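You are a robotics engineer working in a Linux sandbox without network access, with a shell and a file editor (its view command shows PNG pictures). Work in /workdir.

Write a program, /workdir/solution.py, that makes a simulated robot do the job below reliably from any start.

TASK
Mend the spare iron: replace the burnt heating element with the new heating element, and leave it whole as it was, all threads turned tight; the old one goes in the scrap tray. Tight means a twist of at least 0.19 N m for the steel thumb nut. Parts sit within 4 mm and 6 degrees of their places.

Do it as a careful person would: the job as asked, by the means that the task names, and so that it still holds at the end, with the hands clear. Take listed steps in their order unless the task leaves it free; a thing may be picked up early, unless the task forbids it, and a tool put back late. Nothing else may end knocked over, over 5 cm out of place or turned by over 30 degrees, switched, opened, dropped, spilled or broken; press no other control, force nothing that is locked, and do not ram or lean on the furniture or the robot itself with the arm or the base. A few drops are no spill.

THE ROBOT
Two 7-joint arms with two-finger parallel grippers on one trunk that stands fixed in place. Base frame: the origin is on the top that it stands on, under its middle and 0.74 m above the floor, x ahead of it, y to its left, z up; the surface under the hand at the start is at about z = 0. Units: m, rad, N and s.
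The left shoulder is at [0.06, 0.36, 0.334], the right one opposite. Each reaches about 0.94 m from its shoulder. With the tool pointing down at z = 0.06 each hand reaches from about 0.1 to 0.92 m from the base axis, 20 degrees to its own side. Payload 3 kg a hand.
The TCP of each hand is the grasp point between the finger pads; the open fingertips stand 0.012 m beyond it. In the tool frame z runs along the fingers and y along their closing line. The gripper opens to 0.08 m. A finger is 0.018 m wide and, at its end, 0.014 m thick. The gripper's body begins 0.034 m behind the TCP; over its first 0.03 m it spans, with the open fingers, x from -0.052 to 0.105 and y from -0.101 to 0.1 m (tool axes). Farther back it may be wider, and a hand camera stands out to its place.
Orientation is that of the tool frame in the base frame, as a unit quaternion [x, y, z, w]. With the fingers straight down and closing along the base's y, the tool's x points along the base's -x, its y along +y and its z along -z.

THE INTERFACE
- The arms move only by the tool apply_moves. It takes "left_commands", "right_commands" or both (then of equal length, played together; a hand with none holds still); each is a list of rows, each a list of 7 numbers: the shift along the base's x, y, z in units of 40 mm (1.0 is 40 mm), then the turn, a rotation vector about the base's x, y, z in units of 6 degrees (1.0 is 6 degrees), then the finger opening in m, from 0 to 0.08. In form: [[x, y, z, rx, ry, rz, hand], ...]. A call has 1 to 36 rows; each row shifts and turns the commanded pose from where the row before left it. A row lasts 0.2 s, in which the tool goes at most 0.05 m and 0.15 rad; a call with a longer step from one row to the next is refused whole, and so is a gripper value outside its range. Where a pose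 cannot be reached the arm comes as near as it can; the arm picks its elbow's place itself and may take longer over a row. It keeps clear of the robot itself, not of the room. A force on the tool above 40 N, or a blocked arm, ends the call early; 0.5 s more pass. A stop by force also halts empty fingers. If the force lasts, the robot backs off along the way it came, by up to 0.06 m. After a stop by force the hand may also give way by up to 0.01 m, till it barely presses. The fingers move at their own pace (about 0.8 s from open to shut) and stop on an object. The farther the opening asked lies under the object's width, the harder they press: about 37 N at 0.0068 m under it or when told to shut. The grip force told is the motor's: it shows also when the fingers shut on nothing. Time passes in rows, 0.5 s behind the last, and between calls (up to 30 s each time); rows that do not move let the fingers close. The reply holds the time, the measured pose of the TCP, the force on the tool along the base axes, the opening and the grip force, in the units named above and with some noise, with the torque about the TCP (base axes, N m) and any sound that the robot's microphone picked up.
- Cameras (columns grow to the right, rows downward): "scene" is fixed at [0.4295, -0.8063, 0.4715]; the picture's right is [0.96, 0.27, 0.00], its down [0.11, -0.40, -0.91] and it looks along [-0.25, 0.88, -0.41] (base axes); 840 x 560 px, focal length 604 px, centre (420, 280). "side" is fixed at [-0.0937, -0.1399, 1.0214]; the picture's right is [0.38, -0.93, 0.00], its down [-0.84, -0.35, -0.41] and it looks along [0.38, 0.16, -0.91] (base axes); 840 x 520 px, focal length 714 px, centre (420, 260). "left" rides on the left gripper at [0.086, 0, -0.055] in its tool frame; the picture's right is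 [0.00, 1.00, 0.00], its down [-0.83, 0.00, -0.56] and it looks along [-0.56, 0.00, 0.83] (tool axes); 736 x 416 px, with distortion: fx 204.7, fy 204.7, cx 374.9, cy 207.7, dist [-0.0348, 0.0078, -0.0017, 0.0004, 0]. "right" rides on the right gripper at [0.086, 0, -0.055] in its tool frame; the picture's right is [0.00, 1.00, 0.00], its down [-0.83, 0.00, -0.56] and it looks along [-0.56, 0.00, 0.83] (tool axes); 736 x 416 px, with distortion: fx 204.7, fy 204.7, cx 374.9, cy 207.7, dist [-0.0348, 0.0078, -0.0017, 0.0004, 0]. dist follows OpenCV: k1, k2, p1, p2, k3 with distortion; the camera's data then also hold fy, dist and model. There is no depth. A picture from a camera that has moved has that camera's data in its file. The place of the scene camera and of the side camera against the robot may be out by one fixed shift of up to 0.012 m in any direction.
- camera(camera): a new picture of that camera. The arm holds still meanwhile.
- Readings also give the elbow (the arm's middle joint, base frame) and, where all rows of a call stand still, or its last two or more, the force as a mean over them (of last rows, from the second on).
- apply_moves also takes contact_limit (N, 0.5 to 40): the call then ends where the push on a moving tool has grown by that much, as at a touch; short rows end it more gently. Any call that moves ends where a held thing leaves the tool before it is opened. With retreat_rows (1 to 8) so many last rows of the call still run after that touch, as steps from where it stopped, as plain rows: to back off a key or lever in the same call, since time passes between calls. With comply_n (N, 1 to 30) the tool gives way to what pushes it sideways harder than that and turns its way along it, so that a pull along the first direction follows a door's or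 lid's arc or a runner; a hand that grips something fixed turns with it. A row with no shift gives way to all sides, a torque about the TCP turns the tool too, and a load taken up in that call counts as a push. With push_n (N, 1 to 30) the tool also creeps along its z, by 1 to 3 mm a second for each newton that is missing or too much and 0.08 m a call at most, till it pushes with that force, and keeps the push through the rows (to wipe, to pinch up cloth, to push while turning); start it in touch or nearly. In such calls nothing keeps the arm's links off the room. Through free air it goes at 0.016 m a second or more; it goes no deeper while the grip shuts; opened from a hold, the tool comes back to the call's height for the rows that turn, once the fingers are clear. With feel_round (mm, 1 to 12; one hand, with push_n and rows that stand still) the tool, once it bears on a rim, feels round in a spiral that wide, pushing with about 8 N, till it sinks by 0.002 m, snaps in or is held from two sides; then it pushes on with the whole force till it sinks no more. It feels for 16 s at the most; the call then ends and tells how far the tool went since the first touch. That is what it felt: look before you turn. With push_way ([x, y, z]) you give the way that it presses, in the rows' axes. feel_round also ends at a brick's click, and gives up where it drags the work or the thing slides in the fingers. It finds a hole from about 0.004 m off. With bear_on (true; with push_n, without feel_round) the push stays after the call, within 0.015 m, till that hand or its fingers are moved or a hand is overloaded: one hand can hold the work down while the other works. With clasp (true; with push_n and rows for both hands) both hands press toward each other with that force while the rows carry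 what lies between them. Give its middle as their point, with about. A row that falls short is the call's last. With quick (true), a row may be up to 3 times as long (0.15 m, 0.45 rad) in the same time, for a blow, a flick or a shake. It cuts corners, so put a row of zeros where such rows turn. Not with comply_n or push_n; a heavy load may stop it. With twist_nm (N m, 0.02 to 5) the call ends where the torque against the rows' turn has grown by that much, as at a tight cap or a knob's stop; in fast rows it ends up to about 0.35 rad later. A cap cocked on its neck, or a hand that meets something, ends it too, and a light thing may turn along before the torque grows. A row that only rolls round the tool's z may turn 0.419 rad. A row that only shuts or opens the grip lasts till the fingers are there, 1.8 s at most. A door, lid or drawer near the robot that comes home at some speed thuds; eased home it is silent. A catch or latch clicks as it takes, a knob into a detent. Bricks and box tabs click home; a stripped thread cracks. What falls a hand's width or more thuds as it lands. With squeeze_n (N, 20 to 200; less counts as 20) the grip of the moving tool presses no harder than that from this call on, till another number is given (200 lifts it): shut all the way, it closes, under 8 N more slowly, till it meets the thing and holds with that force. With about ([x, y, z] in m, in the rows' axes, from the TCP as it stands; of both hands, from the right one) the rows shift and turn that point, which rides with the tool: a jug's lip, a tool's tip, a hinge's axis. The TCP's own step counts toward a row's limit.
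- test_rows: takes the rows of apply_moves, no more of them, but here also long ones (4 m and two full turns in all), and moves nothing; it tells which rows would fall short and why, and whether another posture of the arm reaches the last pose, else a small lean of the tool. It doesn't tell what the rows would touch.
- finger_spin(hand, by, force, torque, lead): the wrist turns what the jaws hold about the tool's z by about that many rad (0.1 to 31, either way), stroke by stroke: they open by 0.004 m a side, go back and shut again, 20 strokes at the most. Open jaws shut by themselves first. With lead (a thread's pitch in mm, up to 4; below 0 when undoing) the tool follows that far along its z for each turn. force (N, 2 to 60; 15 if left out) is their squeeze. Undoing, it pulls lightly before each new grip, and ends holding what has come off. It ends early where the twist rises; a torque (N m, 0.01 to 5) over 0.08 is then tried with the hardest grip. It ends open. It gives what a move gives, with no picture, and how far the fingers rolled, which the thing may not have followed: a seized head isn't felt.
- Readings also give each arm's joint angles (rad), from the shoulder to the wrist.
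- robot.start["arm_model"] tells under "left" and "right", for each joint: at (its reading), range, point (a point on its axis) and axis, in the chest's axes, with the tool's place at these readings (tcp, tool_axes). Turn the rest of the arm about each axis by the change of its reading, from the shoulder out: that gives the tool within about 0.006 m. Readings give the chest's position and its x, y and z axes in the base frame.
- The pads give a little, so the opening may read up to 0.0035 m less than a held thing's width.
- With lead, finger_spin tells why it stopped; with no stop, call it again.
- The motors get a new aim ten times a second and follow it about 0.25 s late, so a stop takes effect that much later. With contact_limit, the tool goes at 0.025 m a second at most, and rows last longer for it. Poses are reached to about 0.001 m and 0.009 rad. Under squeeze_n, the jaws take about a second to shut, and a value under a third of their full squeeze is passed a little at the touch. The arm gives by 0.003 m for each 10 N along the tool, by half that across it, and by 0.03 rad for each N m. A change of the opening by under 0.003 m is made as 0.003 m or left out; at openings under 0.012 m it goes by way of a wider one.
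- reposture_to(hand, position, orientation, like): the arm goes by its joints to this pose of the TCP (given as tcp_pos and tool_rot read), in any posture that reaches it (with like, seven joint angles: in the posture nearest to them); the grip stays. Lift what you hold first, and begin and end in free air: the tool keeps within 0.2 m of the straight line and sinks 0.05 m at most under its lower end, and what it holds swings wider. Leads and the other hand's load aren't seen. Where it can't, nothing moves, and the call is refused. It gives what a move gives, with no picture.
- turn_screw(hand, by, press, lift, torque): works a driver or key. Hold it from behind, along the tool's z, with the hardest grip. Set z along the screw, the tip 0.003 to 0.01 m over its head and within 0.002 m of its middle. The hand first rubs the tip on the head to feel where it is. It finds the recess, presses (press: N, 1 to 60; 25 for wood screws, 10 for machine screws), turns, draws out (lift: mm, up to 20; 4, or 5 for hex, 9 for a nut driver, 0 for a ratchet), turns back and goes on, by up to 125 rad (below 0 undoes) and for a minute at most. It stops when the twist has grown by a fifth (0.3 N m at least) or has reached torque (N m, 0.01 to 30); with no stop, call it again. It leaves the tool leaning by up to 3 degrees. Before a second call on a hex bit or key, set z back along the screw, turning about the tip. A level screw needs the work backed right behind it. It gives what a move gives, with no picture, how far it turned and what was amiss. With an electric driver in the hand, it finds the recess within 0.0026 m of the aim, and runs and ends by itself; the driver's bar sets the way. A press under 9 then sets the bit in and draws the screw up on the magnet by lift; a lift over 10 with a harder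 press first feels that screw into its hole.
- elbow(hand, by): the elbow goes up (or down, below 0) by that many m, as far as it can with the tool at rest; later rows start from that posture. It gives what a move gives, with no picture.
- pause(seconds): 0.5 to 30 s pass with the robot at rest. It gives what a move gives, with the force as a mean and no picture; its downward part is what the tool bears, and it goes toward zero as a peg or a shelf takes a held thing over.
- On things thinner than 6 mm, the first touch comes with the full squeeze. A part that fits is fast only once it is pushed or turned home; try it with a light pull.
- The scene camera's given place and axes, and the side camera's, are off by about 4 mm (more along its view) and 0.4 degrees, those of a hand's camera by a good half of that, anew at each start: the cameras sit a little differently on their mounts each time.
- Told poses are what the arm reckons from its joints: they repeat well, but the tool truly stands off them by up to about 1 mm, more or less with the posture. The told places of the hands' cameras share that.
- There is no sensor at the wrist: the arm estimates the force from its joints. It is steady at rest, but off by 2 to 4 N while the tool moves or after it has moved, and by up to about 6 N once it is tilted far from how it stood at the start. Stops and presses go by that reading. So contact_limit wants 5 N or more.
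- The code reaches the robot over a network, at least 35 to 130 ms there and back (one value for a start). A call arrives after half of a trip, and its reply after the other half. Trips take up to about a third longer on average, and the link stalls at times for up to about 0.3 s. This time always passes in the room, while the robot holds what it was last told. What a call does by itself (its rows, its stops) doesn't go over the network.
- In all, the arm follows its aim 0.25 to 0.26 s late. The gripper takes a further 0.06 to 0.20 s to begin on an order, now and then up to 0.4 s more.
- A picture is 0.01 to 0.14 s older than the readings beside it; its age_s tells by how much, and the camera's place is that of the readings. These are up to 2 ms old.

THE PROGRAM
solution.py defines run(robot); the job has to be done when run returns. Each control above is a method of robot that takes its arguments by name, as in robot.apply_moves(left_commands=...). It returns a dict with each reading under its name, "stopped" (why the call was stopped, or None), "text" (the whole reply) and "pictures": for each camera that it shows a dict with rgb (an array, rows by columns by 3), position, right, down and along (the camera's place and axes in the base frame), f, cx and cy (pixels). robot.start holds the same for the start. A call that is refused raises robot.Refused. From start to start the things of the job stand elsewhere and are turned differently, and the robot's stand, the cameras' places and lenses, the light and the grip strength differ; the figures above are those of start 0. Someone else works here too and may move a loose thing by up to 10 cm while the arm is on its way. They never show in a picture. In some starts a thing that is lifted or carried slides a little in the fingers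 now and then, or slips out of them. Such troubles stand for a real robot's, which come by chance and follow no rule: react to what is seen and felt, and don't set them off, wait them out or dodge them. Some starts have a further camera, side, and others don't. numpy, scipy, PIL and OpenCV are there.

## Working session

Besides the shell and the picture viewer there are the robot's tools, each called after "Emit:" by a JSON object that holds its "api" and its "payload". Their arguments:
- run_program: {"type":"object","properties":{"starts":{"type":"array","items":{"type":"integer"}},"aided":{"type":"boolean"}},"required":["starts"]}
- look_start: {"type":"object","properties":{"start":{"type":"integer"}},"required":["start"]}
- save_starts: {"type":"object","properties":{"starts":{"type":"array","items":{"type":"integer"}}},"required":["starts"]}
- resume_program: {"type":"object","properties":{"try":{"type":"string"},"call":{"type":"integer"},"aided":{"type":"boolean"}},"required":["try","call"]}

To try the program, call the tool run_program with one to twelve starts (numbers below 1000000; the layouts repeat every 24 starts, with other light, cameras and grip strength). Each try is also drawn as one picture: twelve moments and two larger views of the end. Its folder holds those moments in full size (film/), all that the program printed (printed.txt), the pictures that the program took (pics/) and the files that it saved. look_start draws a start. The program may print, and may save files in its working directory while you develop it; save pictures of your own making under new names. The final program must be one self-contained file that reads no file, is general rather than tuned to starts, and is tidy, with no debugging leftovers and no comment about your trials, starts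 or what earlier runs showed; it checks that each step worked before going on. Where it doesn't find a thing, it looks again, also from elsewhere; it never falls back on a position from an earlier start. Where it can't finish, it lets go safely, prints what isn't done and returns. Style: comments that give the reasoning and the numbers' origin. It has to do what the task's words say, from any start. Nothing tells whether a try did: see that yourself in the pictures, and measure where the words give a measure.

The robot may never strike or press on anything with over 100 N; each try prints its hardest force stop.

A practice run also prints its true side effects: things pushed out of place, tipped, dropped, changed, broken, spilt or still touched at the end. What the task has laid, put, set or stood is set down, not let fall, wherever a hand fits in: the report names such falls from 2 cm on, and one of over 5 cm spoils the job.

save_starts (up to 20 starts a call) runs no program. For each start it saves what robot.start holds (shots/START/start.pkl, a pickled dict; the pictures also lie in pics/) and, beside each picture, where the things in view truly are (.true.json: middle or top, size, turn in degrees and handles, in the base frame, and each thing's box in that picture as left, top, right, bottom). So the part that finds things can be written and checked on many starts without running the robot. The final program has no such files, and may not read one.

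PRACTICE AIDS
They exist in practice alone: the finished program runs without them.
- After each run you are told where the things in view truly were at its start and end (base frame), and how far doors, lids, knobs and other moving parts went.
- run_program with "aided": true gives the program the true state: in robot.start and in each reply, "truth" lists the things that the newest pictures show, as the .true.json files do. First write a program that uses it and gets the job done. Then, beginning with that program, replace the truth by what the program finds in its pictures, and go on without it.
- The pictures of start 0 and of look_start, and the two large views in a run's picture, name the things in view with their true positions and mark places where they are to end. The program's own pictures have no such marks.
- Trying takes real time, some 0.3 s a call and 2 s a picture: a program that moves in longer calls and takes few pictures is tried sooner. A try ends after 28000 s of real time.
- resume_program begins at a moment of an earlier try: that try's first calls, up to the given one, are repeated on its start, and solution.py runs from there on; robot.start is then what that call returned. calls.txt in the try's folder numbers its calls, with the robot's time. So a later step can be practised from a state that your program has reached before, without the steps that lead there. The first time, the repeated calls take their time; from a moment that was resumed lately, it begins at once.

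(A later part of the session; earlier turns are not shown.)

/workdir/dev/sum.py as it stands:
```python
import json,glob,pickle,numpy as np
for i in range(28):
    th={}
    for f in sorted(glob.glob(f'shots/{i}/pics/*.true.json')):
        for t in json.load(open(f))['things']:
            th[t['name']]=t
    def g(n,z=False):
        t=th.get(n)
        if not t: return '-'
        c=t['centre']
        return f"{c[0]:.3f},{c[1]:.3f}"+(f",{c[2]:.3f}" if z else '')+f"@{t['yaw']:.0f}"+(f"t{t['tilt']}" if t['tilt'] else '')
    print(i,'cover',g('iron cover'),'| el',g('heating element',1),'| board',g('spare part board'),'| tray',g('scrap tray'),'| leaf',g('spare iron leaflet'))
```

```bash
cd /workdir; cat src/f_bench.py src/g_job.py
```

```text
# ---------------------------------------------------------------------------
# The bench: what stands where, and ways for the hand between those things.
# ---------------------------------------------------------------------------

# The workplace round the repair mat, in the base's axes: the bench's ends,
# the wall behind it, and the laundry tub and cloth dish at its right end.
BENCH_X, BENCH_Y = (-0.39, 0.41), (-0.6, 0.6)
ROOM = solid(box((0.41, 0.5), (-0.8, 0.8), (0.0, 0.5)),
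             box((0.01, 0.3), (-0.595, -0.395), (0.0, 0.085)),
             box((0.03, 0.28), (-0.58, -0.41), (0.0, 0.145)),
             box((-0.15, 0.02), (-0.62, -0.42), (0.0, 0.06)))
# The feet of the robot's two arms and of its camera mast, in the base frame.
FEET = solid(drum(0.06, 0.36, (0.0, 0.4), 0.105), drum(0.06, -0.36, (0.0, 0.4), 0.105),
             box((-0.08, 0.085), (-0.05, 0.05), (0.0, 0.1)), drum(0, 0, (0.0, 0.5), 0.03))


def clearance(thing, obstacles, enough=0.04):
    """How near a thing comes to any of the obstacles, up to enough."""
    probes = carry(thing.pose, thing.shape.probes)
    for other in obstacles:
        if np.linalg.norm(other.middle - thing.middle) < other.shape.radius + thing.shape.radius + enough:
            enough = min(enough, other.distance(probes).min())
            if other.shape.radius < 0.2:     # a stud can pass between the probes of the hand
                enough = min(enough, thing.distance(carry(other.pose, other.shape.probes)).min())
    return enough


def route(arm, start, angles, goal, obstacles, opening=None, load=None, spare=0.02):
    """A path from start to goal: up, across and down, round a corner if need
    be. Gives the path and the joint angles at its end, or None."""

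    def room(pose):
        moving = [arm.hand(pose, opening)] + ([Thing(load.shape, pose @ load.pose)] if load else [])
        return min(clearance(thing, obstacles, 0.015) for thing in moving)

    # Straight up and down, the hand is sure to a millimetre. Going across, it
    # cuts corners, and needs 12 mm.
    least = min(room(start), room(goal), 0.003) - 0.001
    a, b = start[:3, 3], goal[:3, 3]
    side = unit(np.cross(UP, b - a))
    detours = (0.0, 0.07, -0.07, 0.14, -0.14) if np.linalg.norm((b - a)[:2]) > 0.1 else (0.0,)
    for other_way in (False, True):
        for height in sorted({max(a[2], b[2], z) for z in (0.0, 0.1, 0.14, 0.18, 0.22, 0.26)}):
            first, last = at_height(start, height), at_height(goal, height)
            up, down = (between(p, q) if p[2, 3] != q[2, 3] else [] for p, q in ((start, first), (last, goal)))
            if min(room(first), room(last)) < 0.012 or any(room(pose) < least for pose in up + down):
                continue
            straight = between(first, last, other_way, stride=0.025)
            share = np.arange(1, len(straight) + 1) / len(straight)
            for detour in detours:
                across = [pose_of(side * detour * np.sin(np.pi * k)) @ pose for k, pose in zip(share, straight)]
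                if all(room(pose) >= 0.012 for pose in across):
                    # A row at rest keeps each corner sharp.
                    path = up + up[-1:] + across + across[-1:] * bool(down) + down
                    followed = arm.chain.follow(angles, path, spare)
                    if followed:
                        return path, followed[1]
    return None


def parking_places(parts, obstacles, origin):
    """A place and a grip for each part on the free left end of the bench. The
    biggest chooses first; its hand then counts as an obstacle for the rest."""
    spots = np.array([(x, y, 0) for x in np.arange(0.0, 0.4, 0.015) for y in np.arange(0.15, 0.6, 0.015)]) + origin
    # With the tool down, the left arm works well this far from its shoulder.
    spots = spots[np.abs(np.linalg.norm(spots[:, :2] - (0.06, 0.36), axis=1) - 0.525) < 0.2]
    taken, places = [], {}
    for part in parts:
        best = (-1.0, None)
        hand = hand_shape(round(1000 * part.opening))
        for yaw in part.parking_yaws:
            pose = turn(z=yaw) @ part.upright
            points = carry(pose, part.shape.probes[::2]) + spots[:, None]
            room = np.min([other.distance(points).min(axis=1) for other in obstacles + taken], axis=0)
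            # The bench's edge gets more room: what falls there is lost.
            room = np.minimum(room, origin[1] + BENCH_Y[1] - points[..., 1].max(axis=1) - 0.02)
            good = np.argsort(-room)[:120]
            points = carry(pose @ part.grips[0], hand.probes[::3]) + spots[good, None]
            room = np.minimum(room[good], np.min([other.distance(points).min(axis=1) for other in obstacles], axis=0))
            worth = room.clip(None, 0.028) - 0.02 * np.linalg.norm(spots[good] - origin, axis=1)
            if worth.max() > best[0]:
                best = (worth.max(), pose_of(spots[good[worth.argmax()]]) @ pose, room[worth.argmax()])
        if best[2] < 0.005:
            raise Trouble(f"there is no room to lay the {part.name} aside")
        places[part.name] = best[1]
        taken += [Thing(solid(part.shape.probes), best[1]), Thing(hand, best[1] @ part.grips[0])]
    return places


class Part(Thing):
    """A thing of the job. sure: the match from which it counts as seen.
    grips: tool poses in its own frame, best first; width: its size between the
    fingers; seat: its pose in the iron; entry: how far over its seat it first
    meets the sole or the studs; play: how far off it may then be."""

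    def __init__(self, name, shape, sure, slack=FLAT, grips=(), width=0.0, seat=np.eye(4), entry=0.0,
                 play=0.002, parking_yaws=(0,)):
        super().__init__(shape, None, slack)
        self.name, self.sure, self.grips, self.width = name, sure, grips, width
        self.seat, self.entry, self.play, self.parking_yaws = seat, entry, play, parking_yaws
        self.opening = width + 0.018
        self.foot = shape.vertices[:, 2].min()
        # The pose that stands it on the bench with its middle over the origin.
        self.upright = shift(0, -shape.middle[1], -self.foot)


def make_parts():
    # The fingers reach 14 mm beyond the TCP, so each grip takes the top 12 to
    # 24 mm of the part and stays clear of what lies under it.
    grips = [shift(z=0.141) @ turn(z=yaw) @ DOWN for yaw in (0, -90, 90, 180, -45, 45)]
    nuts = [Part(f"{end} nut", NUT, 0.35, FLAT * [1, 1, 1, 1, 1, 1e-3], grips, 0.0245, shift(y=y), 0.015, 0.0007,
                 range(-180, 180, 45)) for end, y in zip(("rear", "front"), STUDS)]
    grips = [shift(0, 0.009, 0.114) @ turn(z=yaw) @ DOWN for yaw in (-90, 90)]
    handle = Part("handle", HANDLE, 0.35, FLAT, grips, 0.030, entry=0.089, parking_yaws=range(-90, 121, 30))
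    # The studs stand higher than the hand's body and camera while it holds the
    # knob. Turned 35 degrees off their line, it lets both pass beside it.
    grips = [shift(0, 0.009, 0.068) @ turn(z=yaw) @ DOWN for yaw in (-55, -125, 55, 125)]
    cover = Part("cover", COVER, 0.35, FLAT, grips, 0.031, entry=0.092, parking_yaws=range(-120, 91, 15))
    # The block lies only 30 mm behind the rear stud. Taken near one end, with
    # the hand leaning out that way, it lets the stud pass beside the body.
    grips = [shift(side * 0.02, 0.0876, 0.046) @ turn(y=side * lean) @ turn(z=90 - 90 * side * way) @ DOWN
             for way in (1, -1) for lean in (22, 32) for side in (1, -1)]
    # An element may lie aslant, with one end on the spare part board.
    aslant = np.r_[0.05, 0.05, 0.004, np.radians([4, 4, 20])]
    elements = [Part(f"{age} element", ELEMENT, 0.35, aslant, grips, 0.0146, entry=0.012) for age in ("burnt", "new")]
    return nuts, handle, cover, *elements


# ---------------------------------------------------------------------------
# The job.
# ---------------------------------------------------------------------------

REST = {"left": shift(0.26, 0.6, 0.3) @ turn(z=60) @ DOWN, "right": shift(0.2, -0.64, 0.3) @ turn(z=-60) @ DOWN}
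THREAD = 0.006     # a nut takes the thread this far over its seat; the pitch is 1 mm
# What can slide between the pads, in the tool's axes: along and about x, y and z.
IN_HAND = np.r_[0.004, 0.0005, 0.004, np.radians([1.5, 8, 3])]


def misfit(part, pose):
    """How far any point of a part is from where it would be at a pose."""
    if part.shape is NUT:     # round, and the same either way up
        ends = part.shape.middle + np.outer((-0.012, 0.012), UP)
        here, there = carry(part.pose, ends), carry(pose, ends)
        return min(np.linalg.norm(here - there[::way], axis=1).max() for way in (1, -1))
    return np.linalg.norm(carry(part.pose, part.shape.probes) - carry(pose, part.shape.probes), axis=1).max()


class Job:
    def __init__(self, robot):
        self.start, readings = robot.start, dict(robot.start)
        self.left, self.right = (Arm(robot, side, readings) for side in ("left", "right"))
        self.nuts, self.handle, self.cover, self.burnt, self.new = make_parts()
        self.parts = [*self.nuts, self.handle, self.cover, self.burnt, self.new]
        self.mat, self.sole = Part("mat", MAT, 0.35), Part("sole", SOLE, 0.3)
        self.tray, self.leaflet = Part("scrap tray", TRAY, 0.35), Part("leaflet", LEAFLET, 0.35)
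        self.bench = Thing(ROOM, None)

    def things(self, *apart):
        """All that is known to stand in the way, of the hand or of its sight."""
        things = [self.bench, self.mat, self.sole, self.tray, self.leaflet, *self.parts]
        return [Thing(FEET, np.eye(4))] + [t for t in things if t.pose is not None and t not in apart]

    def seated(self):
        return [p for p in self.parts if p.pose is not None and misfit(p, self.sole.pose @ p.seat) < 0.008]

    # -- Moving about --------------------------------------------------------

    def way_to(self, arm, goal):
        return route(arm, arm.pose, arm.angles, goal, self.things(arm.part), load=arm.load)

    def travel(self, arm, goal):
        found = self.way_to(arm, goal)
        if not found:
            raise Trouble(f"the {arm.side} hand has no clear way to {goal[:3, 3].round(3)}")
        arm.follow(found[0])

    def wake(self, arm):
        """Only one arm is over the bench at a time."""
        other = self.right if arm is self.left else self.left
        if np.linalg.norm(pose_gap(other.pose, REST[other.side])[:3]) > 0.05:
            self.travel(other, REST[other.side])
        if not arm.calibrated and self.sole.pose is not None:
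            self.calibrate(arm)

    # -- Looking -------------------------------------------------------------

    def outlooks(self, arm, point):
        """Pictures of a point: first from where the hand is, then from all round."""
        yield arm.view()
        for yaw in (0, -70, 70, -140, 140):
            for back in (0.0, 0.08, 0.16):
                found = self.way_to(arm, shift(*point[:2], 0.25) @ turn(z=yaw) @ shift(x=-back) @ DOWN)
                if found:
                    arm.follow(found[0])
                    yield arm.view()
                    break

    def find(self, arm, thing, span, most=180, earlier=()):
        """Looks for a thing within span and most degrees of its pose."""
        guesses = spun(thing, most)
        for view in self.outlooks(arm, thing.middle):
            found = search([*earlier, view], guesses, span, self.things(thing))
            if found.match > thing.sure + 0.1:
                thing.pose = found.pose
                return
        raise Trouble(f"the {thing.name} is nowhere to be seen")

    def track(self, thing, views):
        """Refits a thing to the views. The newest has to bear it out alone."""
        others = self.things(thing)
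        check = Thing(thing.shape, thing.pose, thing.slack)
        fit(views[-1:], [check], others)
        if check.seen < 40:
            return
        if check.match < thing.sure or misfit(thing, check.pose) > 0.01:
            raise Astray(thing, "is not where it was")
        thing.pose = check.pose
        if len(views) > 1:
            fit(views, [thing], others, reaches=(3, 2, 2))

    def round_views(self, arm, yaws):
        """Pictures of the iron from several sides, from just over the nuts."""
        views = []
        for yaw in yaws:
            self.travel(arm, shift(*self.sole.pose[:2, 3], 0.19) @ turn(z=yaw) @ DOWN)
            views.append(arm.view())
        return views

    def calibrate(self, arm):
        """Turning the hand over the iron tells the camera's error on its mount
        from the iron's place: the first turns with the hand, the second stays."""
        views = self.round_views(arm, (0, -90, -180) if arm is self.left else (0, -90, 90))
        iron = [self.mat, self.sole] + [p for p in self.seated() if p is not self.burnt]
        fit(views, [self.mat], self.things(self.mat), reaches=(12, 9, 6, 4, 3), mount=True)
        for thing in iron[1:]:
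            thing.pose = self.mat.pose @ thing.seat
        fit(views, iron, reaches=(4, 3, 2, 2), mount=True)
        if self.mat.match < 0.5:
            raise Trouble(f"the {arm.side} camera's pictures of the mat don't agree")
        arm.calibrated = True

    def survey(self):
        left = self.left
        first = left.view(self.start["pictures"]["left"])
        # Back and down first: that takes the forearms away from the shelf.
        for arm in (left, self.right):
            arm.move(at_height(shift(x=-0.07) @ arm.pose, 0.29))
        self.wake(left)
        self.travel(left, shift(0.29, -0.05, 0.27) @ DOWN)
        self.mat.pose = shift(0.3, -0.05)
        self.find(left, self.mat, 0.18, 90)
        # The mat looks the same both ways round; the cover's outline does not.
        view = left.view()
        ways = [Thing(COVER, self.mat.pose @ turn(z=yaw), FLAT) for yaw in (0, 180)]
        for way in ways:
            fit([view], [way], [Thing(HANDLE, way.pose)])
        self.mat.pose = self.mat.pose @ turn(z=0 if ways[0].match > ways[1].match else 180)
        for thing in (self.sole, *self.nuts, self.handle, self.cover, self.burnt):
            thing.pose = self.mat.pose @ thing.seat
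        self.bench.pose = pose_of(self.mat.pose[:3, 3])
        self.calibrate(left)
        self.burnt.pose = self.sole.pose
        self.travel(left, self.bench.pose @ shift(z=0.26) @ DOWN)
        # The leaflet stands behind the mat, the tray to its left, the spare to its right.
        self.leaflet.pose = self.bench.pose @ shift(x=0.28)
        self.find(left, self.leaflet, 0.18, 15, [first])
        self.tray.pose = self.bench.pose @ shift(0.05, 0.3)
        self.find(left, self.tray, 0.15, 90)
        self.travel(left, self.bench.pose @ shift(0.02, -0.2, 0.24) @ turn(z=-30) @ DOWN)
        self.new.pose = self.bench.pose @ shift(0.05, -0.26, 0.008) @ self.new.upright
        self.find(left, self.new, 0.16)

    # -- Taking and putting --------------------------------------------------

    def rise(self, part, pose):
        """How far a part at a pose has to rise before it can go sideways."""
        on_iron = np.linalg.norm((carry(pose, part.shape.middle) - self.sole.middle)[:2]) < 0.07
        return max(STUD_TOP + 0.018 - carry(pose, part.shape.vertices)[:, 2].min(), 0.03) if on_iron else 0.05

    def hand_room(self, part, pose, grip):
        """The least room of the open hand on its way down to a part."""
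        obstacles = [t for t in self.things(part) if t is not self.tray or part is not self.burnt]
        hands = [self.left.hand(shift(z=z) @ pose @ grip, part.opening)
                 for z in np.arange(0, self.rise(part, pose), 0.025)]
        lowest = carry(hands[0].pose, hands[0].shape.vertices)[:, 2].min()
        return min([lowest + 0.008] + [clearance(hand, obstacles, 0.008) for hand in hands])

    def plan(self, part, base, seats):
        """An arm, a grip and a seat with which the part can be both taken and put."""
        options = []
        for grip in part.grips:
            taking = self.hand_room(part, part.pose, grip)
            if taking > 0.002:
                options += [(min(taking, self.hand_room(part, base.pose @ seat, grip)), grip, seat) for seat in seats]
        options = sorted((o for o in options if o[0] > 0.002), key=lambda o: -o[0])
        obstacles = self.things(part)
        for spare in (0.12, 0.03):     # rad to each joint's limit
            for arm in (self.left, self.right):
                for _, grip, seat in options:
                    pose, angles, load = arm.pose, arm.angles, None
                    for place in (part.pose, base.pose @ seat):
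                        low, high = place @ grip, shift(z=self.rise(part, place)) @ place @ grip
                        found = route(arm, pose, angles, high, obstacles, part.opening, load, spare)
                        found = found and arm.chain.follow(found[1], between(high, low) + between(low, high), spare)
                        if not found:
                            break
                        pose, angles, load = high, found[1], Thing(part.shape, inverse(grip))
                    else:
                        return arm, grip, seat
        raise Trouble(f"neither hand can take the {part.name} where it lies")

    def reach_round(self, arm, part, grip):
        """Brings the open fingers round a part, looking at each stage of the way."""
        self.wake(arm)
        arm.jaws(part.opening)
        self.travel(arm, shift(z=0.09) @ part.pose @ grip)
        views = [arm.view()]
        self.track(part, views)
        arm.move(shift(z=0.04) @ part.pose @ grip)
        views.append(arm.view())
        self.track(part, views)
        arm.move(shift(z=0.03) @ part.pose @ grip)
        if arm.feel(part.pose @ grip):
            raise Astray(part, "is in the fingers' way")
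        self.track(part, views + [arm.view()])
        if np.linalg.norm(pose_gap(arm.pose, part.pose @ grip)[:3]) > 0.0005:
            arm.move(part.pose @ grip)

    def lift(self, arm, part, grip):
        """Shuts the fingers on a part and lifts it clear."""
        arm.part, arm.load = part, Thing(part.shape, inverse(grip), IN_HAND * (part.slack > 0.001) + IN_HAND * 0.1, np.zeros(3))
        arm.jaws(0.0)
        arm.move(shift(z=self.rise(part, part.pose)) @ arm.pose, stride=0.012)
        self.weigh(arm)

    def weigh(self, arm):
        """Looks at how the part sits in the fingers; gives the picture."""
        view = arm.view()
        load = Thing(arm.load.shape, arm.load.pose, IN_HAND, np.zeros(3))
        fit([view.from_tool()], [load])
        if load.match < arm.part.sure:
            raise Trouble(f"the {arm.part.name} can't be made out in the fingers")
        arm.load = load
        arm.part.pose = arm.pose @ load.pose
        return view

    def put(self, arm, base, seat):
        """Carries the held part to a seat on a base, and lets go once it rests there."""
        part = arm.part
        entry = part.entry - seat[2, 3] if base is self.sole else 0.0

        def aim(height, aside=(0, 0)):
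            return shift(z=height) @ base.pose @ seat @ inverse(arm.load.pose) @ shift(*aside)

        high = self.rise(part, base.pose @ seat)
        self.travel(arm, aim(high))
        # A miss is most likely along the camera's line of sight, the tool's x.
        for aside in part.play * np.array([(0, 0), (1, 0), (-1, 0), (0, 1), (0, -1), (2, 0), (-2, 0)]):
            view = self.weigh(arm)
            if base is not self.bench:
                self.track(base, [view])
            arm.move(aim(high, aside))
            if not arm.feel(aim(entry + 0.005, aside)) and not arm.feel(aim(max(entry - 0.005, 0), aside), 0.0015):
                arm.feel(aim(-0.0015, aside), 0.004)
            self.weigh(arm)
            if misfit(part, base.pose @ seat) < 0.0045:
                arm.forget()
                arm.jaws(part.opening)
                arm.move(shift(z=0.04) @ arm.pose)
                part.pose = base.pose @ seat
                self.track(part, [arm.view()])
                return
            arm.move(at_height(arm.pose, aim(high)[2, 3]), stride=0.012)
        raise Trouble(f"the {part.name} does not go home")

    def bring(self, part, base, seats):
        arm, grip, seat = self.plan(part, base, seats)
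        self.reach_round(arm, part, grip)
        self.lift(arm, part, grip)
        self.put(arm, base, seat)

    # -- The steps -----------------------------------------------------------

    def unscrew(self, nut, seats):
        arm, grip, seat = self.plan(nut, self.bench, seats)
        self.reach_round(arm, nut, grip)
        for _ in range(6):
            stopped = arm.call("finger_spin", hand=arm.side, by=-25, lead=-1, torque=0.6) or ""
            if "come off" in stopped:
                nut.pose = arm.pose @ inverse(grip)
                self.lift(arm, nut, grip)
                self.put(arm, self.bench, seat)
                return
        raise Trouble(f"the {nut.name} does not come off")

    def tighten(self, nut):
        arm = self.left
        self.reach_round(arm, nut, inverse(nut.pose) @ shift(z=-0.04) @ arm.pose)
        for _ in range(5):
            stopped = arm.call("finger_spin", hand=arm.side, by=31, lead=1, torque=0.25) or ""
            if "twist" in stopped:
                break
        arm.jaws(nut.opening)
        arm.move(shift(z=0.04) @ arm.pose)
        nut.pose = self.sole.pose @ nut.seat
        self.track(nut, [arm.view()])

    def locate_sole(self):
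        self.wake(self.left)
        self.track(self.sole, self.round_views(self.left, (-90, 0)))

    def mend(self):
        self.survey()
        aside = [self.cover, self.handle, *self.nuts[::-1]]
        places = parking_places(aside, self.things(*self.parts), self.bench.pose[:3, 3])
        parked = {part: [inverse(self.bench.pose) @ places[part.name]] for part in aside}
        for nut in self.nuts:
            self.unscrew(nut, parked[nut])
        for part in (self.handle, self.cover):
            self.bring(part, self.bench, parked[part])
        self.bring(self.burnt, self.tray,
                   [turn(z=yaw) @ shift(0, -0.012, 0.004) @ self.burnt.upright for yaw in (0, 180)])
        for part in (self.new, self.cover, self.handle):
            self.locate_sole()
            self.bring(part, self.sole, [part.seat])
        for nut in self.nuts[::-1]:
            self.locate_sole()
            self.bring(nut, self.sole, [shift(z=THREAD) @ nut.seat @ turn(z=yaw) for yaw in (0, -90, 90, 180)])
            self.tighten(nut)
        self.travel(self.left, REST["left"])


def run(robot):
    try:
        Job(robot).mend()
    except Trouble as trouble:
        print(f"Not done: {trouble}")
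```

```bash
cd /workdir; cat dev/wrap.py dev/dry.py dev/rep.py dev/lib.py dev/geo.py; python3 dev/sum.py; ls runs runs/020_start12 | head -60
```

```text
# ======================= development wrapper ===============================
import pickle, time, sys, traceback
NAMES = {'rear nut': 'steel thumb nut', 'front nut': 'steel thumb nut', 'handle': 'iron handle', 'cover': 'iron cover',
         'burnt element': 'burnt heating element', 'new element': 'heating element', 'sole': 'spare iron sole',
         'mat': 'repair mat', 'scrap tray': 'scrap tray', 'leaflet': 'spare iron leaflet'}
STD = ('hardest', 'stops so', 't:', 'left_', 'right_', 'chest', 'left joints', 'right joints', 'truth', 'taken', 'stopped')


class Logged:
    def __init__(s, robot, keep=True):
        s.r, s.start, s.Refused, s.log, s.truth, s.t, s.keep = robot, robot.start, robot.Refused, [], [], 0, keep
        s.pics = 0

    def __getattr__(s, name):
        def call(**k):
            r = getattr(s.r, name)(**k)
            c = {a: b for a, b in r.items() if a != 'pictures'}
            if r.get('pictures'):
                c['pictures'] = {h: {a: b for a, b in p.items() if a != 'rgb'} for h, p in r['pictures'].items()}
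                s.pics += 1
            s.log.append((name, k, c))
            s.truth = r.get('truth', s.truth) if r.get('pictures') else s.truth
            s.t = r.get('t', s.t)
            ex = [l for l in r['text'].split('\n') if l and not l.startswith(STD)]
            if r['stopped'] or ex or name not in ('apply_moves', 'camera'):
                h = k.get('hand') or ('left' if 'left_commands' in k else 'right')
                say(f"   {name} {({a: b for a, b in k.items() if 'commands' not in a})} p={r.get(h + '_tcp_pos')} F={r.get(h + '_contact_force')} w={r.get(h + '_gripper_width')} STOP={(r['stopped'] or '')[:70]} {' | '.join(ex)[:200]}")
            return r
        return call

    def save(s):
        if s.keep:
            pickle.dump((s.start, s.log, STATES), open('log.pkl', 'wb'))


ROBOT = JOB = None
STATES = []
CPU0 = time.process_time()


def say(text):
    print(f"[{len(ROBOT.log)} p{ROBOT.pics} {ROBOT.t:.0f}s] {text}", flush=True)


def vs_truth(part, pose=None):
    pose = part.pose if pose is None else pose
    mid = carry(pose, part.shape.middle)
    c = [t for t in ROBOT.truth if t['name'] == NAMES.get(part.name)]
    text = f"at {np.round(mid * 1000, 1).tolist()} yaw {yaw_of(pose):.1f} tilt {tilt_of(pose):.1f}"
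    if c:
        t = min(c, key=lambda t: np.linalg.norm(t['centre'] - mid))
        text += f" ERR {np.round((mid - t['centre']) * 1000, 1).tolist()}"
        if part.shape is not NUT:
            text += f" {(yaw_of(pose) - t['yaw'] - 90 + 180) % 360 - 180:.1f}"
        text += f" Ttilt {t['tilt']}" if t['tilt'] else ''
    return text


def state():
    j = JOB
    return dict(call=len(ROBOT.log), mounts=[(a.mount.tolist(), a.calibrated, a.opening) for a in (j.left, j.right)],
                poses=[None if t.pose is None else t.pose.tolist() for t in (j.bench, j.mat, j.sole, j.tray, j.leaflet, *j.parts)])


def hook(owner, name, before=None, after=None):
    get = owner.get if isinstance(owner, dict) else lambda n: getattr(owner, n, None)
    plain = get(name)
    if plain is None:
        return

    def wrapped(*a, **k):
        if before:
            before(*a, **k)
        t0 = time.process_time()
        try:
            out = plain(*a, **k)
        except Trouble as e:
            if not getattr(e, 'told', 0):
                e.told = 1
                say(f"!! {name}: {type(e).__name__} {e}")
            raise
        if after:
            after(out, time.process_time() - t0, *a, **k)
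        return out
    if isinstance(owner, dict):
        owner[name] = wrapped
    else:
        setattr(owner, name, wrapped)


FITS = []
G = globals()
hook(G, 'fit', after=lambda o, dt, v, th, *a, **k: FITS.append((v, [(t.shape, t.pose, t.match, t.seen) for t in th])) or FITS.__delitem__(slice(0, -20)))
hook(G, 'search', after=lambda o, dt, v, g, span, *a, **k: say(f"   search span {span} n {len(g)} cpu {dt:.1f} match {o.match:.2f} seen {o.seen:.0f} at {np.round(o.middle * 1000).tolist()} yaw {yaw_of(o.pose):.0f} tilt {tilt_of(o.pose):.0f}"))
hook(Job, 'find', after=lambda o, dt, j, arm, t, *a, **k: say(f"found {t.name} {vs_truth(t)}"))


def last_single():
    for v, th in FITS[::-1]:
        if len(v) == 1:
            return f"m {th[0][2]:.2f} s {th[0][3]:.0f}"


hook(Job, 'track', after=lambda o, dt, j, t, v, *a, **k: say(f"  track {t.name} n{len(v)} {last_single()} {vs_truth(t)}"))
hook(Job, 'weigh', after=lambda o, dt, j, arm, *a, **k: arm.part and say(f"  weigh {arm.part.name} m {arm.load.match:.2f} s {arm.load.seen:.0f} w {arm.read('gripper_width')} slid {slid(arm)} {vs_truth(arm.part)}"))


def slid(arm):
    d = min((arm.load.pose @ g for g in arm.part.grips), key=lambda d: np.linalg.norm(rotvec_of(d)) + np.linalg.norm(d[:3, 3]))
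    return f"{np.round(d[:3, 3] * 1000, 1).tolist()} {np.round(np.degrees(rotvec_of(d)), 1).tolist()}"


hook(Job, 'calibrate', after=lambda o, dt, j, arm: say(f"calibrated {arm.side} {np.round(arm.mount[:3] * 1000, 1)} {np.round(np.degrees(arm.mount[3:]), 2)} " + ' '.join(f"{t.name} {t.match:.2f}" for t in (j.mat, j.sole, *j.parts)) + ' mat ' + vs_truth(j.mat) + ' sole ' + vs_truth(j.sole)))
hook(Job, 'plan', after=lambda o, dt, j, part, *a, **k: say(f"plan {part.name} cpu {dt:.1f} {o[0].side} grip {[i for i, g in enumerate(part.grips) if g is o[1]]}"))
for _name in ('unscrew', 'tighten', 'bring', 'locate_sole'):
    def _before(j, *a, _name=_name, **k):
        STATES.append((_name, getattr(a[0], 'name', '') if a else '', state()))
        say(f"== {_name} {getattr(a[0], 'name', '') if a else ''} cpu {time.process_time() - CPU0:.0f}")
        ROBOT.save()
    hook(Job, _name, before=_before)
hook(Job, '__init__', after=lambda o, dt, j, r: G.__setitem__('JOB', j))
plain_run = run


def run(robot, keep=True):
    global ROBOT
    ROBOT = Logged(robot, keep)
    t0 = time.time()
    try:
        plain_run(ROBOT)
    except Exception:
        traceback.print_exc(file=sys.stdout)
    say(f"END last fit {FITS and [(round(m, 2), round(s)) for _, _, m, s in FITS[-1][1]]} cpu {time.process_time() - CPU0:.0f} real {time.time() - t0:.0f}")
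    ROBOT.save()
import sys,glob,time,traceback
sys.path.insert(0,'/workdir/dev')
from geo import start,things
exec(''.join(open(f).read() for f in sorted(glob.glob('/workdir/src/[a-z]_*.py'))),globals())
T=lambda t:pose_of((*t['centre'][:2],0))@turn(z=t['yaw']+90)
class Fake:
    class Refused(Exception):pass
    def __init__(s,i):
        s.start=start(i);s.st={k:v for k,v in s.start.items() if k not in('pictures','arm_model')}
        s.ch={h:Chain(s.start['arm_model'][h],np.array(s.start['chest position'])) for h in('left','right')}
        s.q={h:np.array(s.st[h+'_joint angles']) for h in s.ch}; s.rows=0;s.n=0;s.head=1;s.spins=0;s.el=0
        for h in s.ch: s.upd(h)
    def upd(s,h):
        P=s.ch[h].place(s.q[h])[0];s.st[h+'_tcp_pos']=P[:3,3].tolist();s.st[h+'_tool_rot']=Rotation.from_matrix(P[:3,:3]).as_quat().tolist();s.st[h+'_joint angles']=s.q[h].tolist()
        s.st['stopped']=None;return dict(s.st)
    def apply_moves(s,**k):
        h='left' if 'left_commands' in k else 'right';rows=k[h+'_commands'];assert 0<len(rows)<=36,len(rows)
        P=s.ch[h].place(s.q[h])[0];s.n+=1
        for r in rows:
            r=np.array(r);d=np.r_[r[:3]*.04,np.radians(r[3:6]*6)];assert np.linalg.norm(d[:3])<=.05 and np.linalg.norm(d[3:])<=.15,d
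            P=nudged(P,d,P[:3,3]);q=s.ch[h].reach(s.q[h],P,0.0);s.rows+=1
            if q is None: print('    short',h,P[:3,3].round(3),round(yaw_of(P)),s.q[h].round(2));break
            s.q[h]=q
            if s.n>2:s.head=min(s.head,s.ch[h].headroom(q))
        s.st[h+'_gripper_width']=max(rows[-1][6],max([a.part.width for a in(s.job.left,s.job.right) if a.part and a.side==h]+[0]))
        return s.upd(h)
    def elbow(s,hand,by): s.el+=1;s.q[hand]=s.ch[hand].lowered(s.q[hand],-by);return s.upd(hand)
    def finger_spin(s,hand,by,**k):
        r=s.upd(hand);r['stopped']='it has come off' if by<0 else 'the twist';return r
    def camera(s,camera): return {'pictures':{camera:s.start['pictures'][camera]}}
def dry(i,seed=None,verbose=False):
    th=things(i);R=Fake(i);j=R.job=Job(R)
    tr={'mat':pose_of(np.array([*th['iron cover']['centre'][:2],0])-[0,.003,0]),'scrap tray':T(th['scrap tray']),'leaflet':T(th['spare iron leaflet']),
        'new element':T(th['heating element'])@shift(z=0.008)@j.new.upright}
    def find(arm,thing,*a,**k): thing.pose=tr[thing.name]
    j.find=find;j.track=lambda *a,**k:None;j.weigh=lambda arm:None
    def ffit(views,ths,*a,**k):
        for t in ths:t.match=0.9-abs(yaw_of(t.pose))/1000
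    globals()['fit']=ffit
    plan=j.plan;out=[]
    def p(part,*a,**k):
        t=time.time();r=plan(part,*a,**k);out.append(f"{part.name[0]}:{r[0].side[0]}{[n for n,g in enumerate(part.grips) if g is r[1]][0]}"+(f"({time.time()-t:.0f}s)" if time.time()-t>3 else ''));return r
    j.plan=p;t=time.time()
    try: j.mend();res='ok'
    except Trouble as e:
        res='FAIL '+str(e)
        if verbose: traceback.print_exc()
    print(i,' '.join(out),res,f'cpu {time.time()-t:.0f} calls {R.n} rows {R.rows} elbows {R.el} head {R.head*1000:.0f}',flush=True)
    return j
if __name__=='__main__':
    for i in map(int,sys.argv[1:]): dry(i,verbose=len(sys.argv)==2)
import sys,glob,pickle
sys.path.insert(0,'/workdir/dev')
from lib import *
from PIL import Image
class Run:
    def __init__(s,name):
        s.d=sorted(glob.glob(f'/workdir/runs/{name}*'))[0] if 'start' not in name else f'/workdir/runs/{name}'
        s.start,s.log,s.states=pickle.load(open(s.d+'/log.pkl','rb'))
        files=[f for f in sorted(glob.glob(s.d+'/pics/*.png'),key=lambda f:int(f.split('/')[-1].split('_')[0])) if not f.split('/')[-1].startswith('000')]
        s.pics=[None];st=dict(s.start);s.reads=[]
        for n,(name,k,r) in enumerate(s.log):
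            st={**st,**r};s.reads.append(st)
            if r.get('pictures'): s.pics.append((n+1,k['camera'],st))
        s.files=[None]+files[len(files)-(len(s.pics)-1):] if len(files)>=len(s.pics)-1 else None
    def mount(s,h='left'): return np.array(s.states[-1][2]['mounts'][h=='right'][0]) if s.states else np.zeros(6)
    def view(s,p):
        n,h,st=s.pics[p];c=dict(st['pictures'][h]);c['rgb']=np.array(Image.open(s.files[p]).convert('RGB'))
        tool=pose_of(st[h+'_tcp_pos'],Rotation.from_quat(st[h+'_tool_rot']).as_rotvec())
        v=View(c,s.mount(h),Thing(hand_shape(round(1000*st[h+'_gripper_width']),True),tool));v.rgb=c['rgb'];v.tool=tool;v.truth=st.get('truth',[]);v.st=st;return v
def full(v,ths=(),tag='',sc=1): 
    if ths: return draw(v,ths,sc=sc,crop=(0,0,736,416),tag=tag)
    im=v.rgb[:,:,::-1].copy();cv2.putText(im,str(tag),(3,14),0,.5,(0,255,255));return im
import sys,glob,pickle
sys.path.insert(0,'/workdir/dev')
from geo import shot,start,things
exec(''.join(open(f).read() for f in sorted(glob.glob('/workdir/src/[a-f]_*.py'))),globals())
CAMT=np.eye(4);CAMT[:3]=np.column_stack([[0,1,0],[-0.8269,0,-0.5624],[-0.5624,0,0.8269],[0.085,0.0003,-0.0559]])
def mkview(c,mount,w=None):
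    if w is None: w=c.get('rep',{}).get('left_gripper_width',0.05)
    v=View(c,mount,None); v.tool=v.told@inverse(CAMT)
    ls=gripper(w); ls=ls[3:]
    v.hand=Thing(Shape([(l,UNSEEN,UNSEEN) for l in ls],spacing=1),v.tool); v.rgb=c['rgb']; return v
COL={ANY:(0,255,255),DARK:(0,255,0),BRIGHT:(255,255,0),RED:(255,0,0),BRASS:(255,0,255)}
def draw(v,ths,others=(),sc=3,crop=None,pad=12,tag=''):
    E=[v.edges(t,[o for o in (*ths,*others) if o is not t]) for t in ths]
    px=np.vstack([e[1] for e in E]);lk=np.concatenate([e[3] for e in E])
    if crop is None:
        if len(px)==0: crop=(0,0,736,416)
        else: crop=(*np.maximum(px.min(0)-pad,0).astype(int),*np.minimum(px.max(0)+pad,[736,416]).astype(int))
    if sc>20: sc=sc/max(crop[2]-crop[0],crop[3]-crop[1])
    im=cv2.resize(v.rgb[crop[1]:crop[3],crop[0]:crop[2],::-1],None,fx=sc,fy=sc,interpolation=cv2.INTER_CUBIC)
    im=(255*(im/255.)**0.75).astype(np.uint8)
    for p,l in zip(px,lk):
        q=((p-crop[:2]+.5)*sc-.5); cv2.circle(im,(int(round(q[0])),int(round(q[1]))),1,COL[l],-1)
    cv2.putText(im,str(tag),(3,14),0,.5,(0,255,255))
    return im
def sheet(ims,cols=2,f='a'):
    H=max(i.shape[0] for i in ims);W=max(i.shape[1] for i in ims)
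    ims=[np.pad(i,((0,H-i.shape[0]),(0,W-i.shape[1]),(0,0))) for i in ims]
    while len(ims)%cols: ims.append(ims[0]*0)
    cv2.imwrite(f'/workdir/dev/{f}.jpg',np.vstack([np.hstack(ims[r:r+cols]) for r in range(0,len(ims),cols)]),[1,90])
def ortho(v,pose,xs,ys,z,res=0.0003,grid=0.01):
    # rows = x, cols = y in the frame `pose`
    X,Y=np.meshgrid(np.arange(xs[0],xs[1],res),np.arange(ys[0],ys[1],res),indexing='ij')
    px=v.project(carry(pose,np.stack([X,Y,X*0+z],-1))).astype(np.float32)
    im=cv2.remap(v.rgb[:,:,::-1].copy(),px,None,cv2.INTER_CUBIC); im=(255*(im/255.)**0.7).astype(np.uint8)
    for x in np.arange(np.ceil(xs[0]/grid),xs[1]/grid):
        for y in np.arange(np.ceil(ys[0]/grid),ys[1]/grid):
            cv2.circle(im,(int(round((y*grid-ys[0])/res)),int(round((x*grid-xs[0])/res))),2 if x%5==0 and y%5==0 else 1,(0,0,255) if x==0 or y==0 else (0,255,0),-1)
    return im
def show(T): return np.round(T[:3,3]*1000,1).tolist(),np.round(np.degrees(rotvec_of(T)),2).tolist()
import pickle,cv2,numpy as np,json,glob
def proj(c,P):
    d=np.asarray(P,float)-c['position'];z=d@c['along'];x=d@c['right']/z;y=d@c['down']/z
    if 'dist' in c:
        k1,k2,p1,p2,k3=c['dist'];r2=x*x+y*y;f=1+k1*r2+k2*r2**2+k3*r2**3
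        x,y=x*f+2*p1*x*y+p2*(r2+2*x*x),y*f+p1*(r2+2*y*y)+2*p2*x*y
    return np.stack([c['cx']+c['f']*x,c['cy']+c.get('fy',c['f'])*y],-1)
def ray(c,u,v):
    K=np.array([[c['f'],0,c['cx']],[0,c.get('fy',c['f']),c['cy']],[0,0,1]])
    x,y=cv2.undistortPointsIter(np.array([[[u,v]]],float),K,np.array(c.get('dist',np.zeros(5))),None,None,(3,50,1e-9)).ravel()
    d=c['along']+x*c['right']+y*c['down'];return d/np.linalg.norm(d)
def onz(c,u,v,z):
    d=ray(c,u,v);return c['position']+d*(z-c['position'][2])/d[2]
def tri(obs):
    A=np.zeros((3,3));b=np.zeros(3)
    for c,u,v in obs:
        d=ray(c,u,v);M=np.eye(3)-np.outer(d,d);A+=M;b+=M@c['position']
    return np.linalg.solve(A,b)
def start(i): return pickle.load(open(f'/workdir/shots/{i}/start.pkl','rb'))
def things(i): return {t['name']:t for f in glob.glob(f'/workdir/shots/{i}/pics/*.true.json') for t in json.load(open(f))['things']}
def shot(run,tag):
    d=sorted(glob.glob(f'/workdir/runs/{run}*'))[0]
    r=pickle.load(open(f'{d}/shot_{tag}.pkl','rb'));c=list(r['pictures'].values())[0];c['rep']=r;return c
0 cover 0.235,-0.047@-90 | el 0.257,-0.294,0.019@140 | board 0.291,-0.321@-92 | tray 0.274,0.247@-108 | leaf 0.516,-0.062@-89
1 cover 0.235,-0.097@-90 | el 0.334,-0.340,0.019@-74 | board 0.302,-0.354@-87 | tray 0.246,0.166@-86 | leaf 0.527,-0.103@-90
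2 cover 0.285,-0.047@-90 | el 0.346,-0.301,0.019@67 | board 0.322,-0.309@-98 | tray 0.343,0.261@-111 | leaf 0.585,-0.050@-90
3 cover 0.235,-0.097@-90 | el 0.251,-0.380,0.019@-107 | board 0.310,-0.357@-81 | tray 0.290,0.199@-89 | leaf 0.527,-0.061@-91
4 cover 0.235,-0.047@-90 | el 0.272,-0.273,0.019@-160 | board 0.304,-0.317@-89 | tray 0.263,0.222@-85 | leaf 0.512,0.009@-85
5 cover 0.335,-0.097@-90 | el 0.352,-0.385,0.019@-88 | board 0.398,-0.357@-79 | tray 0.396,0.179@-84 | leaf 0.597,-0.071@-89
6 cover 0.335,-0.047@-90 | el 0.331,-0.306,0.016@-177t4 | board 0.425,-0.305@-94 | tray 0.381,0.261@-96 | leaf 0.605,-0.067@-90
7 cover 0.235,-0.147@-90 | el 0.226,-0.447,0.019@-175 | board 0.253,-0.412@-83 | tray 0.347,0.156@-91 | leaf 0.505,-0.214@-87
8 cover 0.235,-0.097@-90 | el 0.234,-0.344,0.019@-151 | board 0.297,-0.358@-79 | tray 0.268,0.196@-79 | leaf 0.500,-0.114@-90
9 cover 0.235,-0.097@-90 | el 0.309,-0.298,0.019@-176 | board 0.315,-0.360@-90 | tray 0.279,0.185@-89 | leaf 0.512,-0.187@-91
10 cover 0.235,-0.097@-90 | el 0.378,-0.287,0.016@-86t6 | board 0.315,-0.360@-90 | tray 0.316,0.186@-105 | leaf 0.535,-0.100@-90
11 cover 0.235,-0.097@-90 | el 0.281,-0.391,0.019@-164 | board 0.286,-0.354@-88 | tray 0.304,0.215@-89 | leaf 0.505,-0.101@-91
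12 cover 0.235,-0.047@-90 | el 0.278,-0.325,0.019@-56 | board 0.303,-0.308@-97 | tray 0.325,0.269@-101 | leaf 0.502,-0.138@-87
13 cover 0.235,-0.047@-90 | el 0.246,-0.296,0.019@-99 | board 0.296,-0.311@-94 | tray 0.267,0.233@-105 | leaf 0.515,-0.050@-94
14 cover 0.285,-0.097@-90 | el 0.348,-0.326,0.023@-26t7 | board 0.376,-0.365@-91 | tray 0.332,0.210@-80 | leaf 0.562,-0.114@-89
15 cover 0.285,-0.047@-90 | el 0.270,-0.302,0.019@165 | board 0.302,-0.312@-108 | tray 0.327,0.270@-92 | leaf 0.563,-0.096@-91
16 cover 0.335,-0.047@-90 | el 0.320,-0.266,0.019@-163 | board 0.411,-0.305@-84 | tray 0.401,0.241@-77 | leaf 0.616,-0.045@-94
17 cover 0.285,-0.047@-90 | el 0.337,-0.260,0.019@-164 | board 0.362,-0.309@-86 | tray 0.355,0.269@-88 | leaf 0.562,-0.026@-92
18 cover 0.335,0.003@-90 | el 0.382,-0.284,0.017@-180t4 | board 0.476,-0.260@-94 | tray 0.387,0.322@-95 | leaf 0.594,0.073@-90
19 cover 0.235,-0.047@-90 | el 0.335,-0.264,0.019@172 | board 0.317,-0.311@-87 | tray 0.274,0.255@-88 | leaf 0.535,-0.050@-90
20 cover 0.285,-0.097@-90 | el 0.274,-0.383,0.017@155t4 | board 0.365,-0.360@-90 | tray 0.368,0.173@-94 | leaf 0.573,-0.125@-87
21 cover 0.235,-0.047@-90 | el 0.238,-0.253,0.019@-178 | board 0.320,-0.300@-86 | tray 0.273,0.218@-82 | leaf 0.510,-0.067@-86
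22 cover 0.285,-0.097@-90 | el 0.357,-0.408,0.019@156 | board 0.360,-0.365@-82 | tray 0.347,0.203@-84 | leaf 0.573,-0.166@-87
23 cover 0.285,-0.097@-90 | el 0.273,-0.323,0.019@-165 | board 0.327,-0.367@-97 | tray 0.342,0.197@-101 | leaf 0.558,-0.096@-93
24 cover 0.235,-0.047@-90 | el 0.257,-0.294,0.019@140 | board 0.291,-0.321@-92 | tray 0.274,0.247@-108 | leaf 0.516,-0.062@-89
25 cover 0.235,-0.097@-90 | el 0.334,-0.340,0.019@-74 | board 0.302,-0.354@-87 | tray 0.246,0.166@-86 | leaf 0.527,-0.103@-90
26 cover 0.285,-0.047@-90 | el 0.346,-0.301,0.019@67 | board 0.322,-0.309@-98 | tray 0.343,0.261@-111 | leaf 0.585,-0.050@-90
27 cover 0.235,-0.097@-90 | el 0.251,-0.380,0.019@-107 | board 0.310,-0.357@-81 | tray 0.290,0.199@-89 | leaf 0.527,-0.061@-91
runs:
003_start0
004_start0
005_start0
006_start0
007_start0
008_start0
009_start0
010_start0
011_start0
012_start0
013_start0
014_start0
015_start0
016_start0
017_start0
018_start0
019_start0
020_start0
020_start11
020_start12
020_start5

runs/020_start12:
calls.txt
film
film.png
log.pkl
pics
printed.txt
solution.py
```

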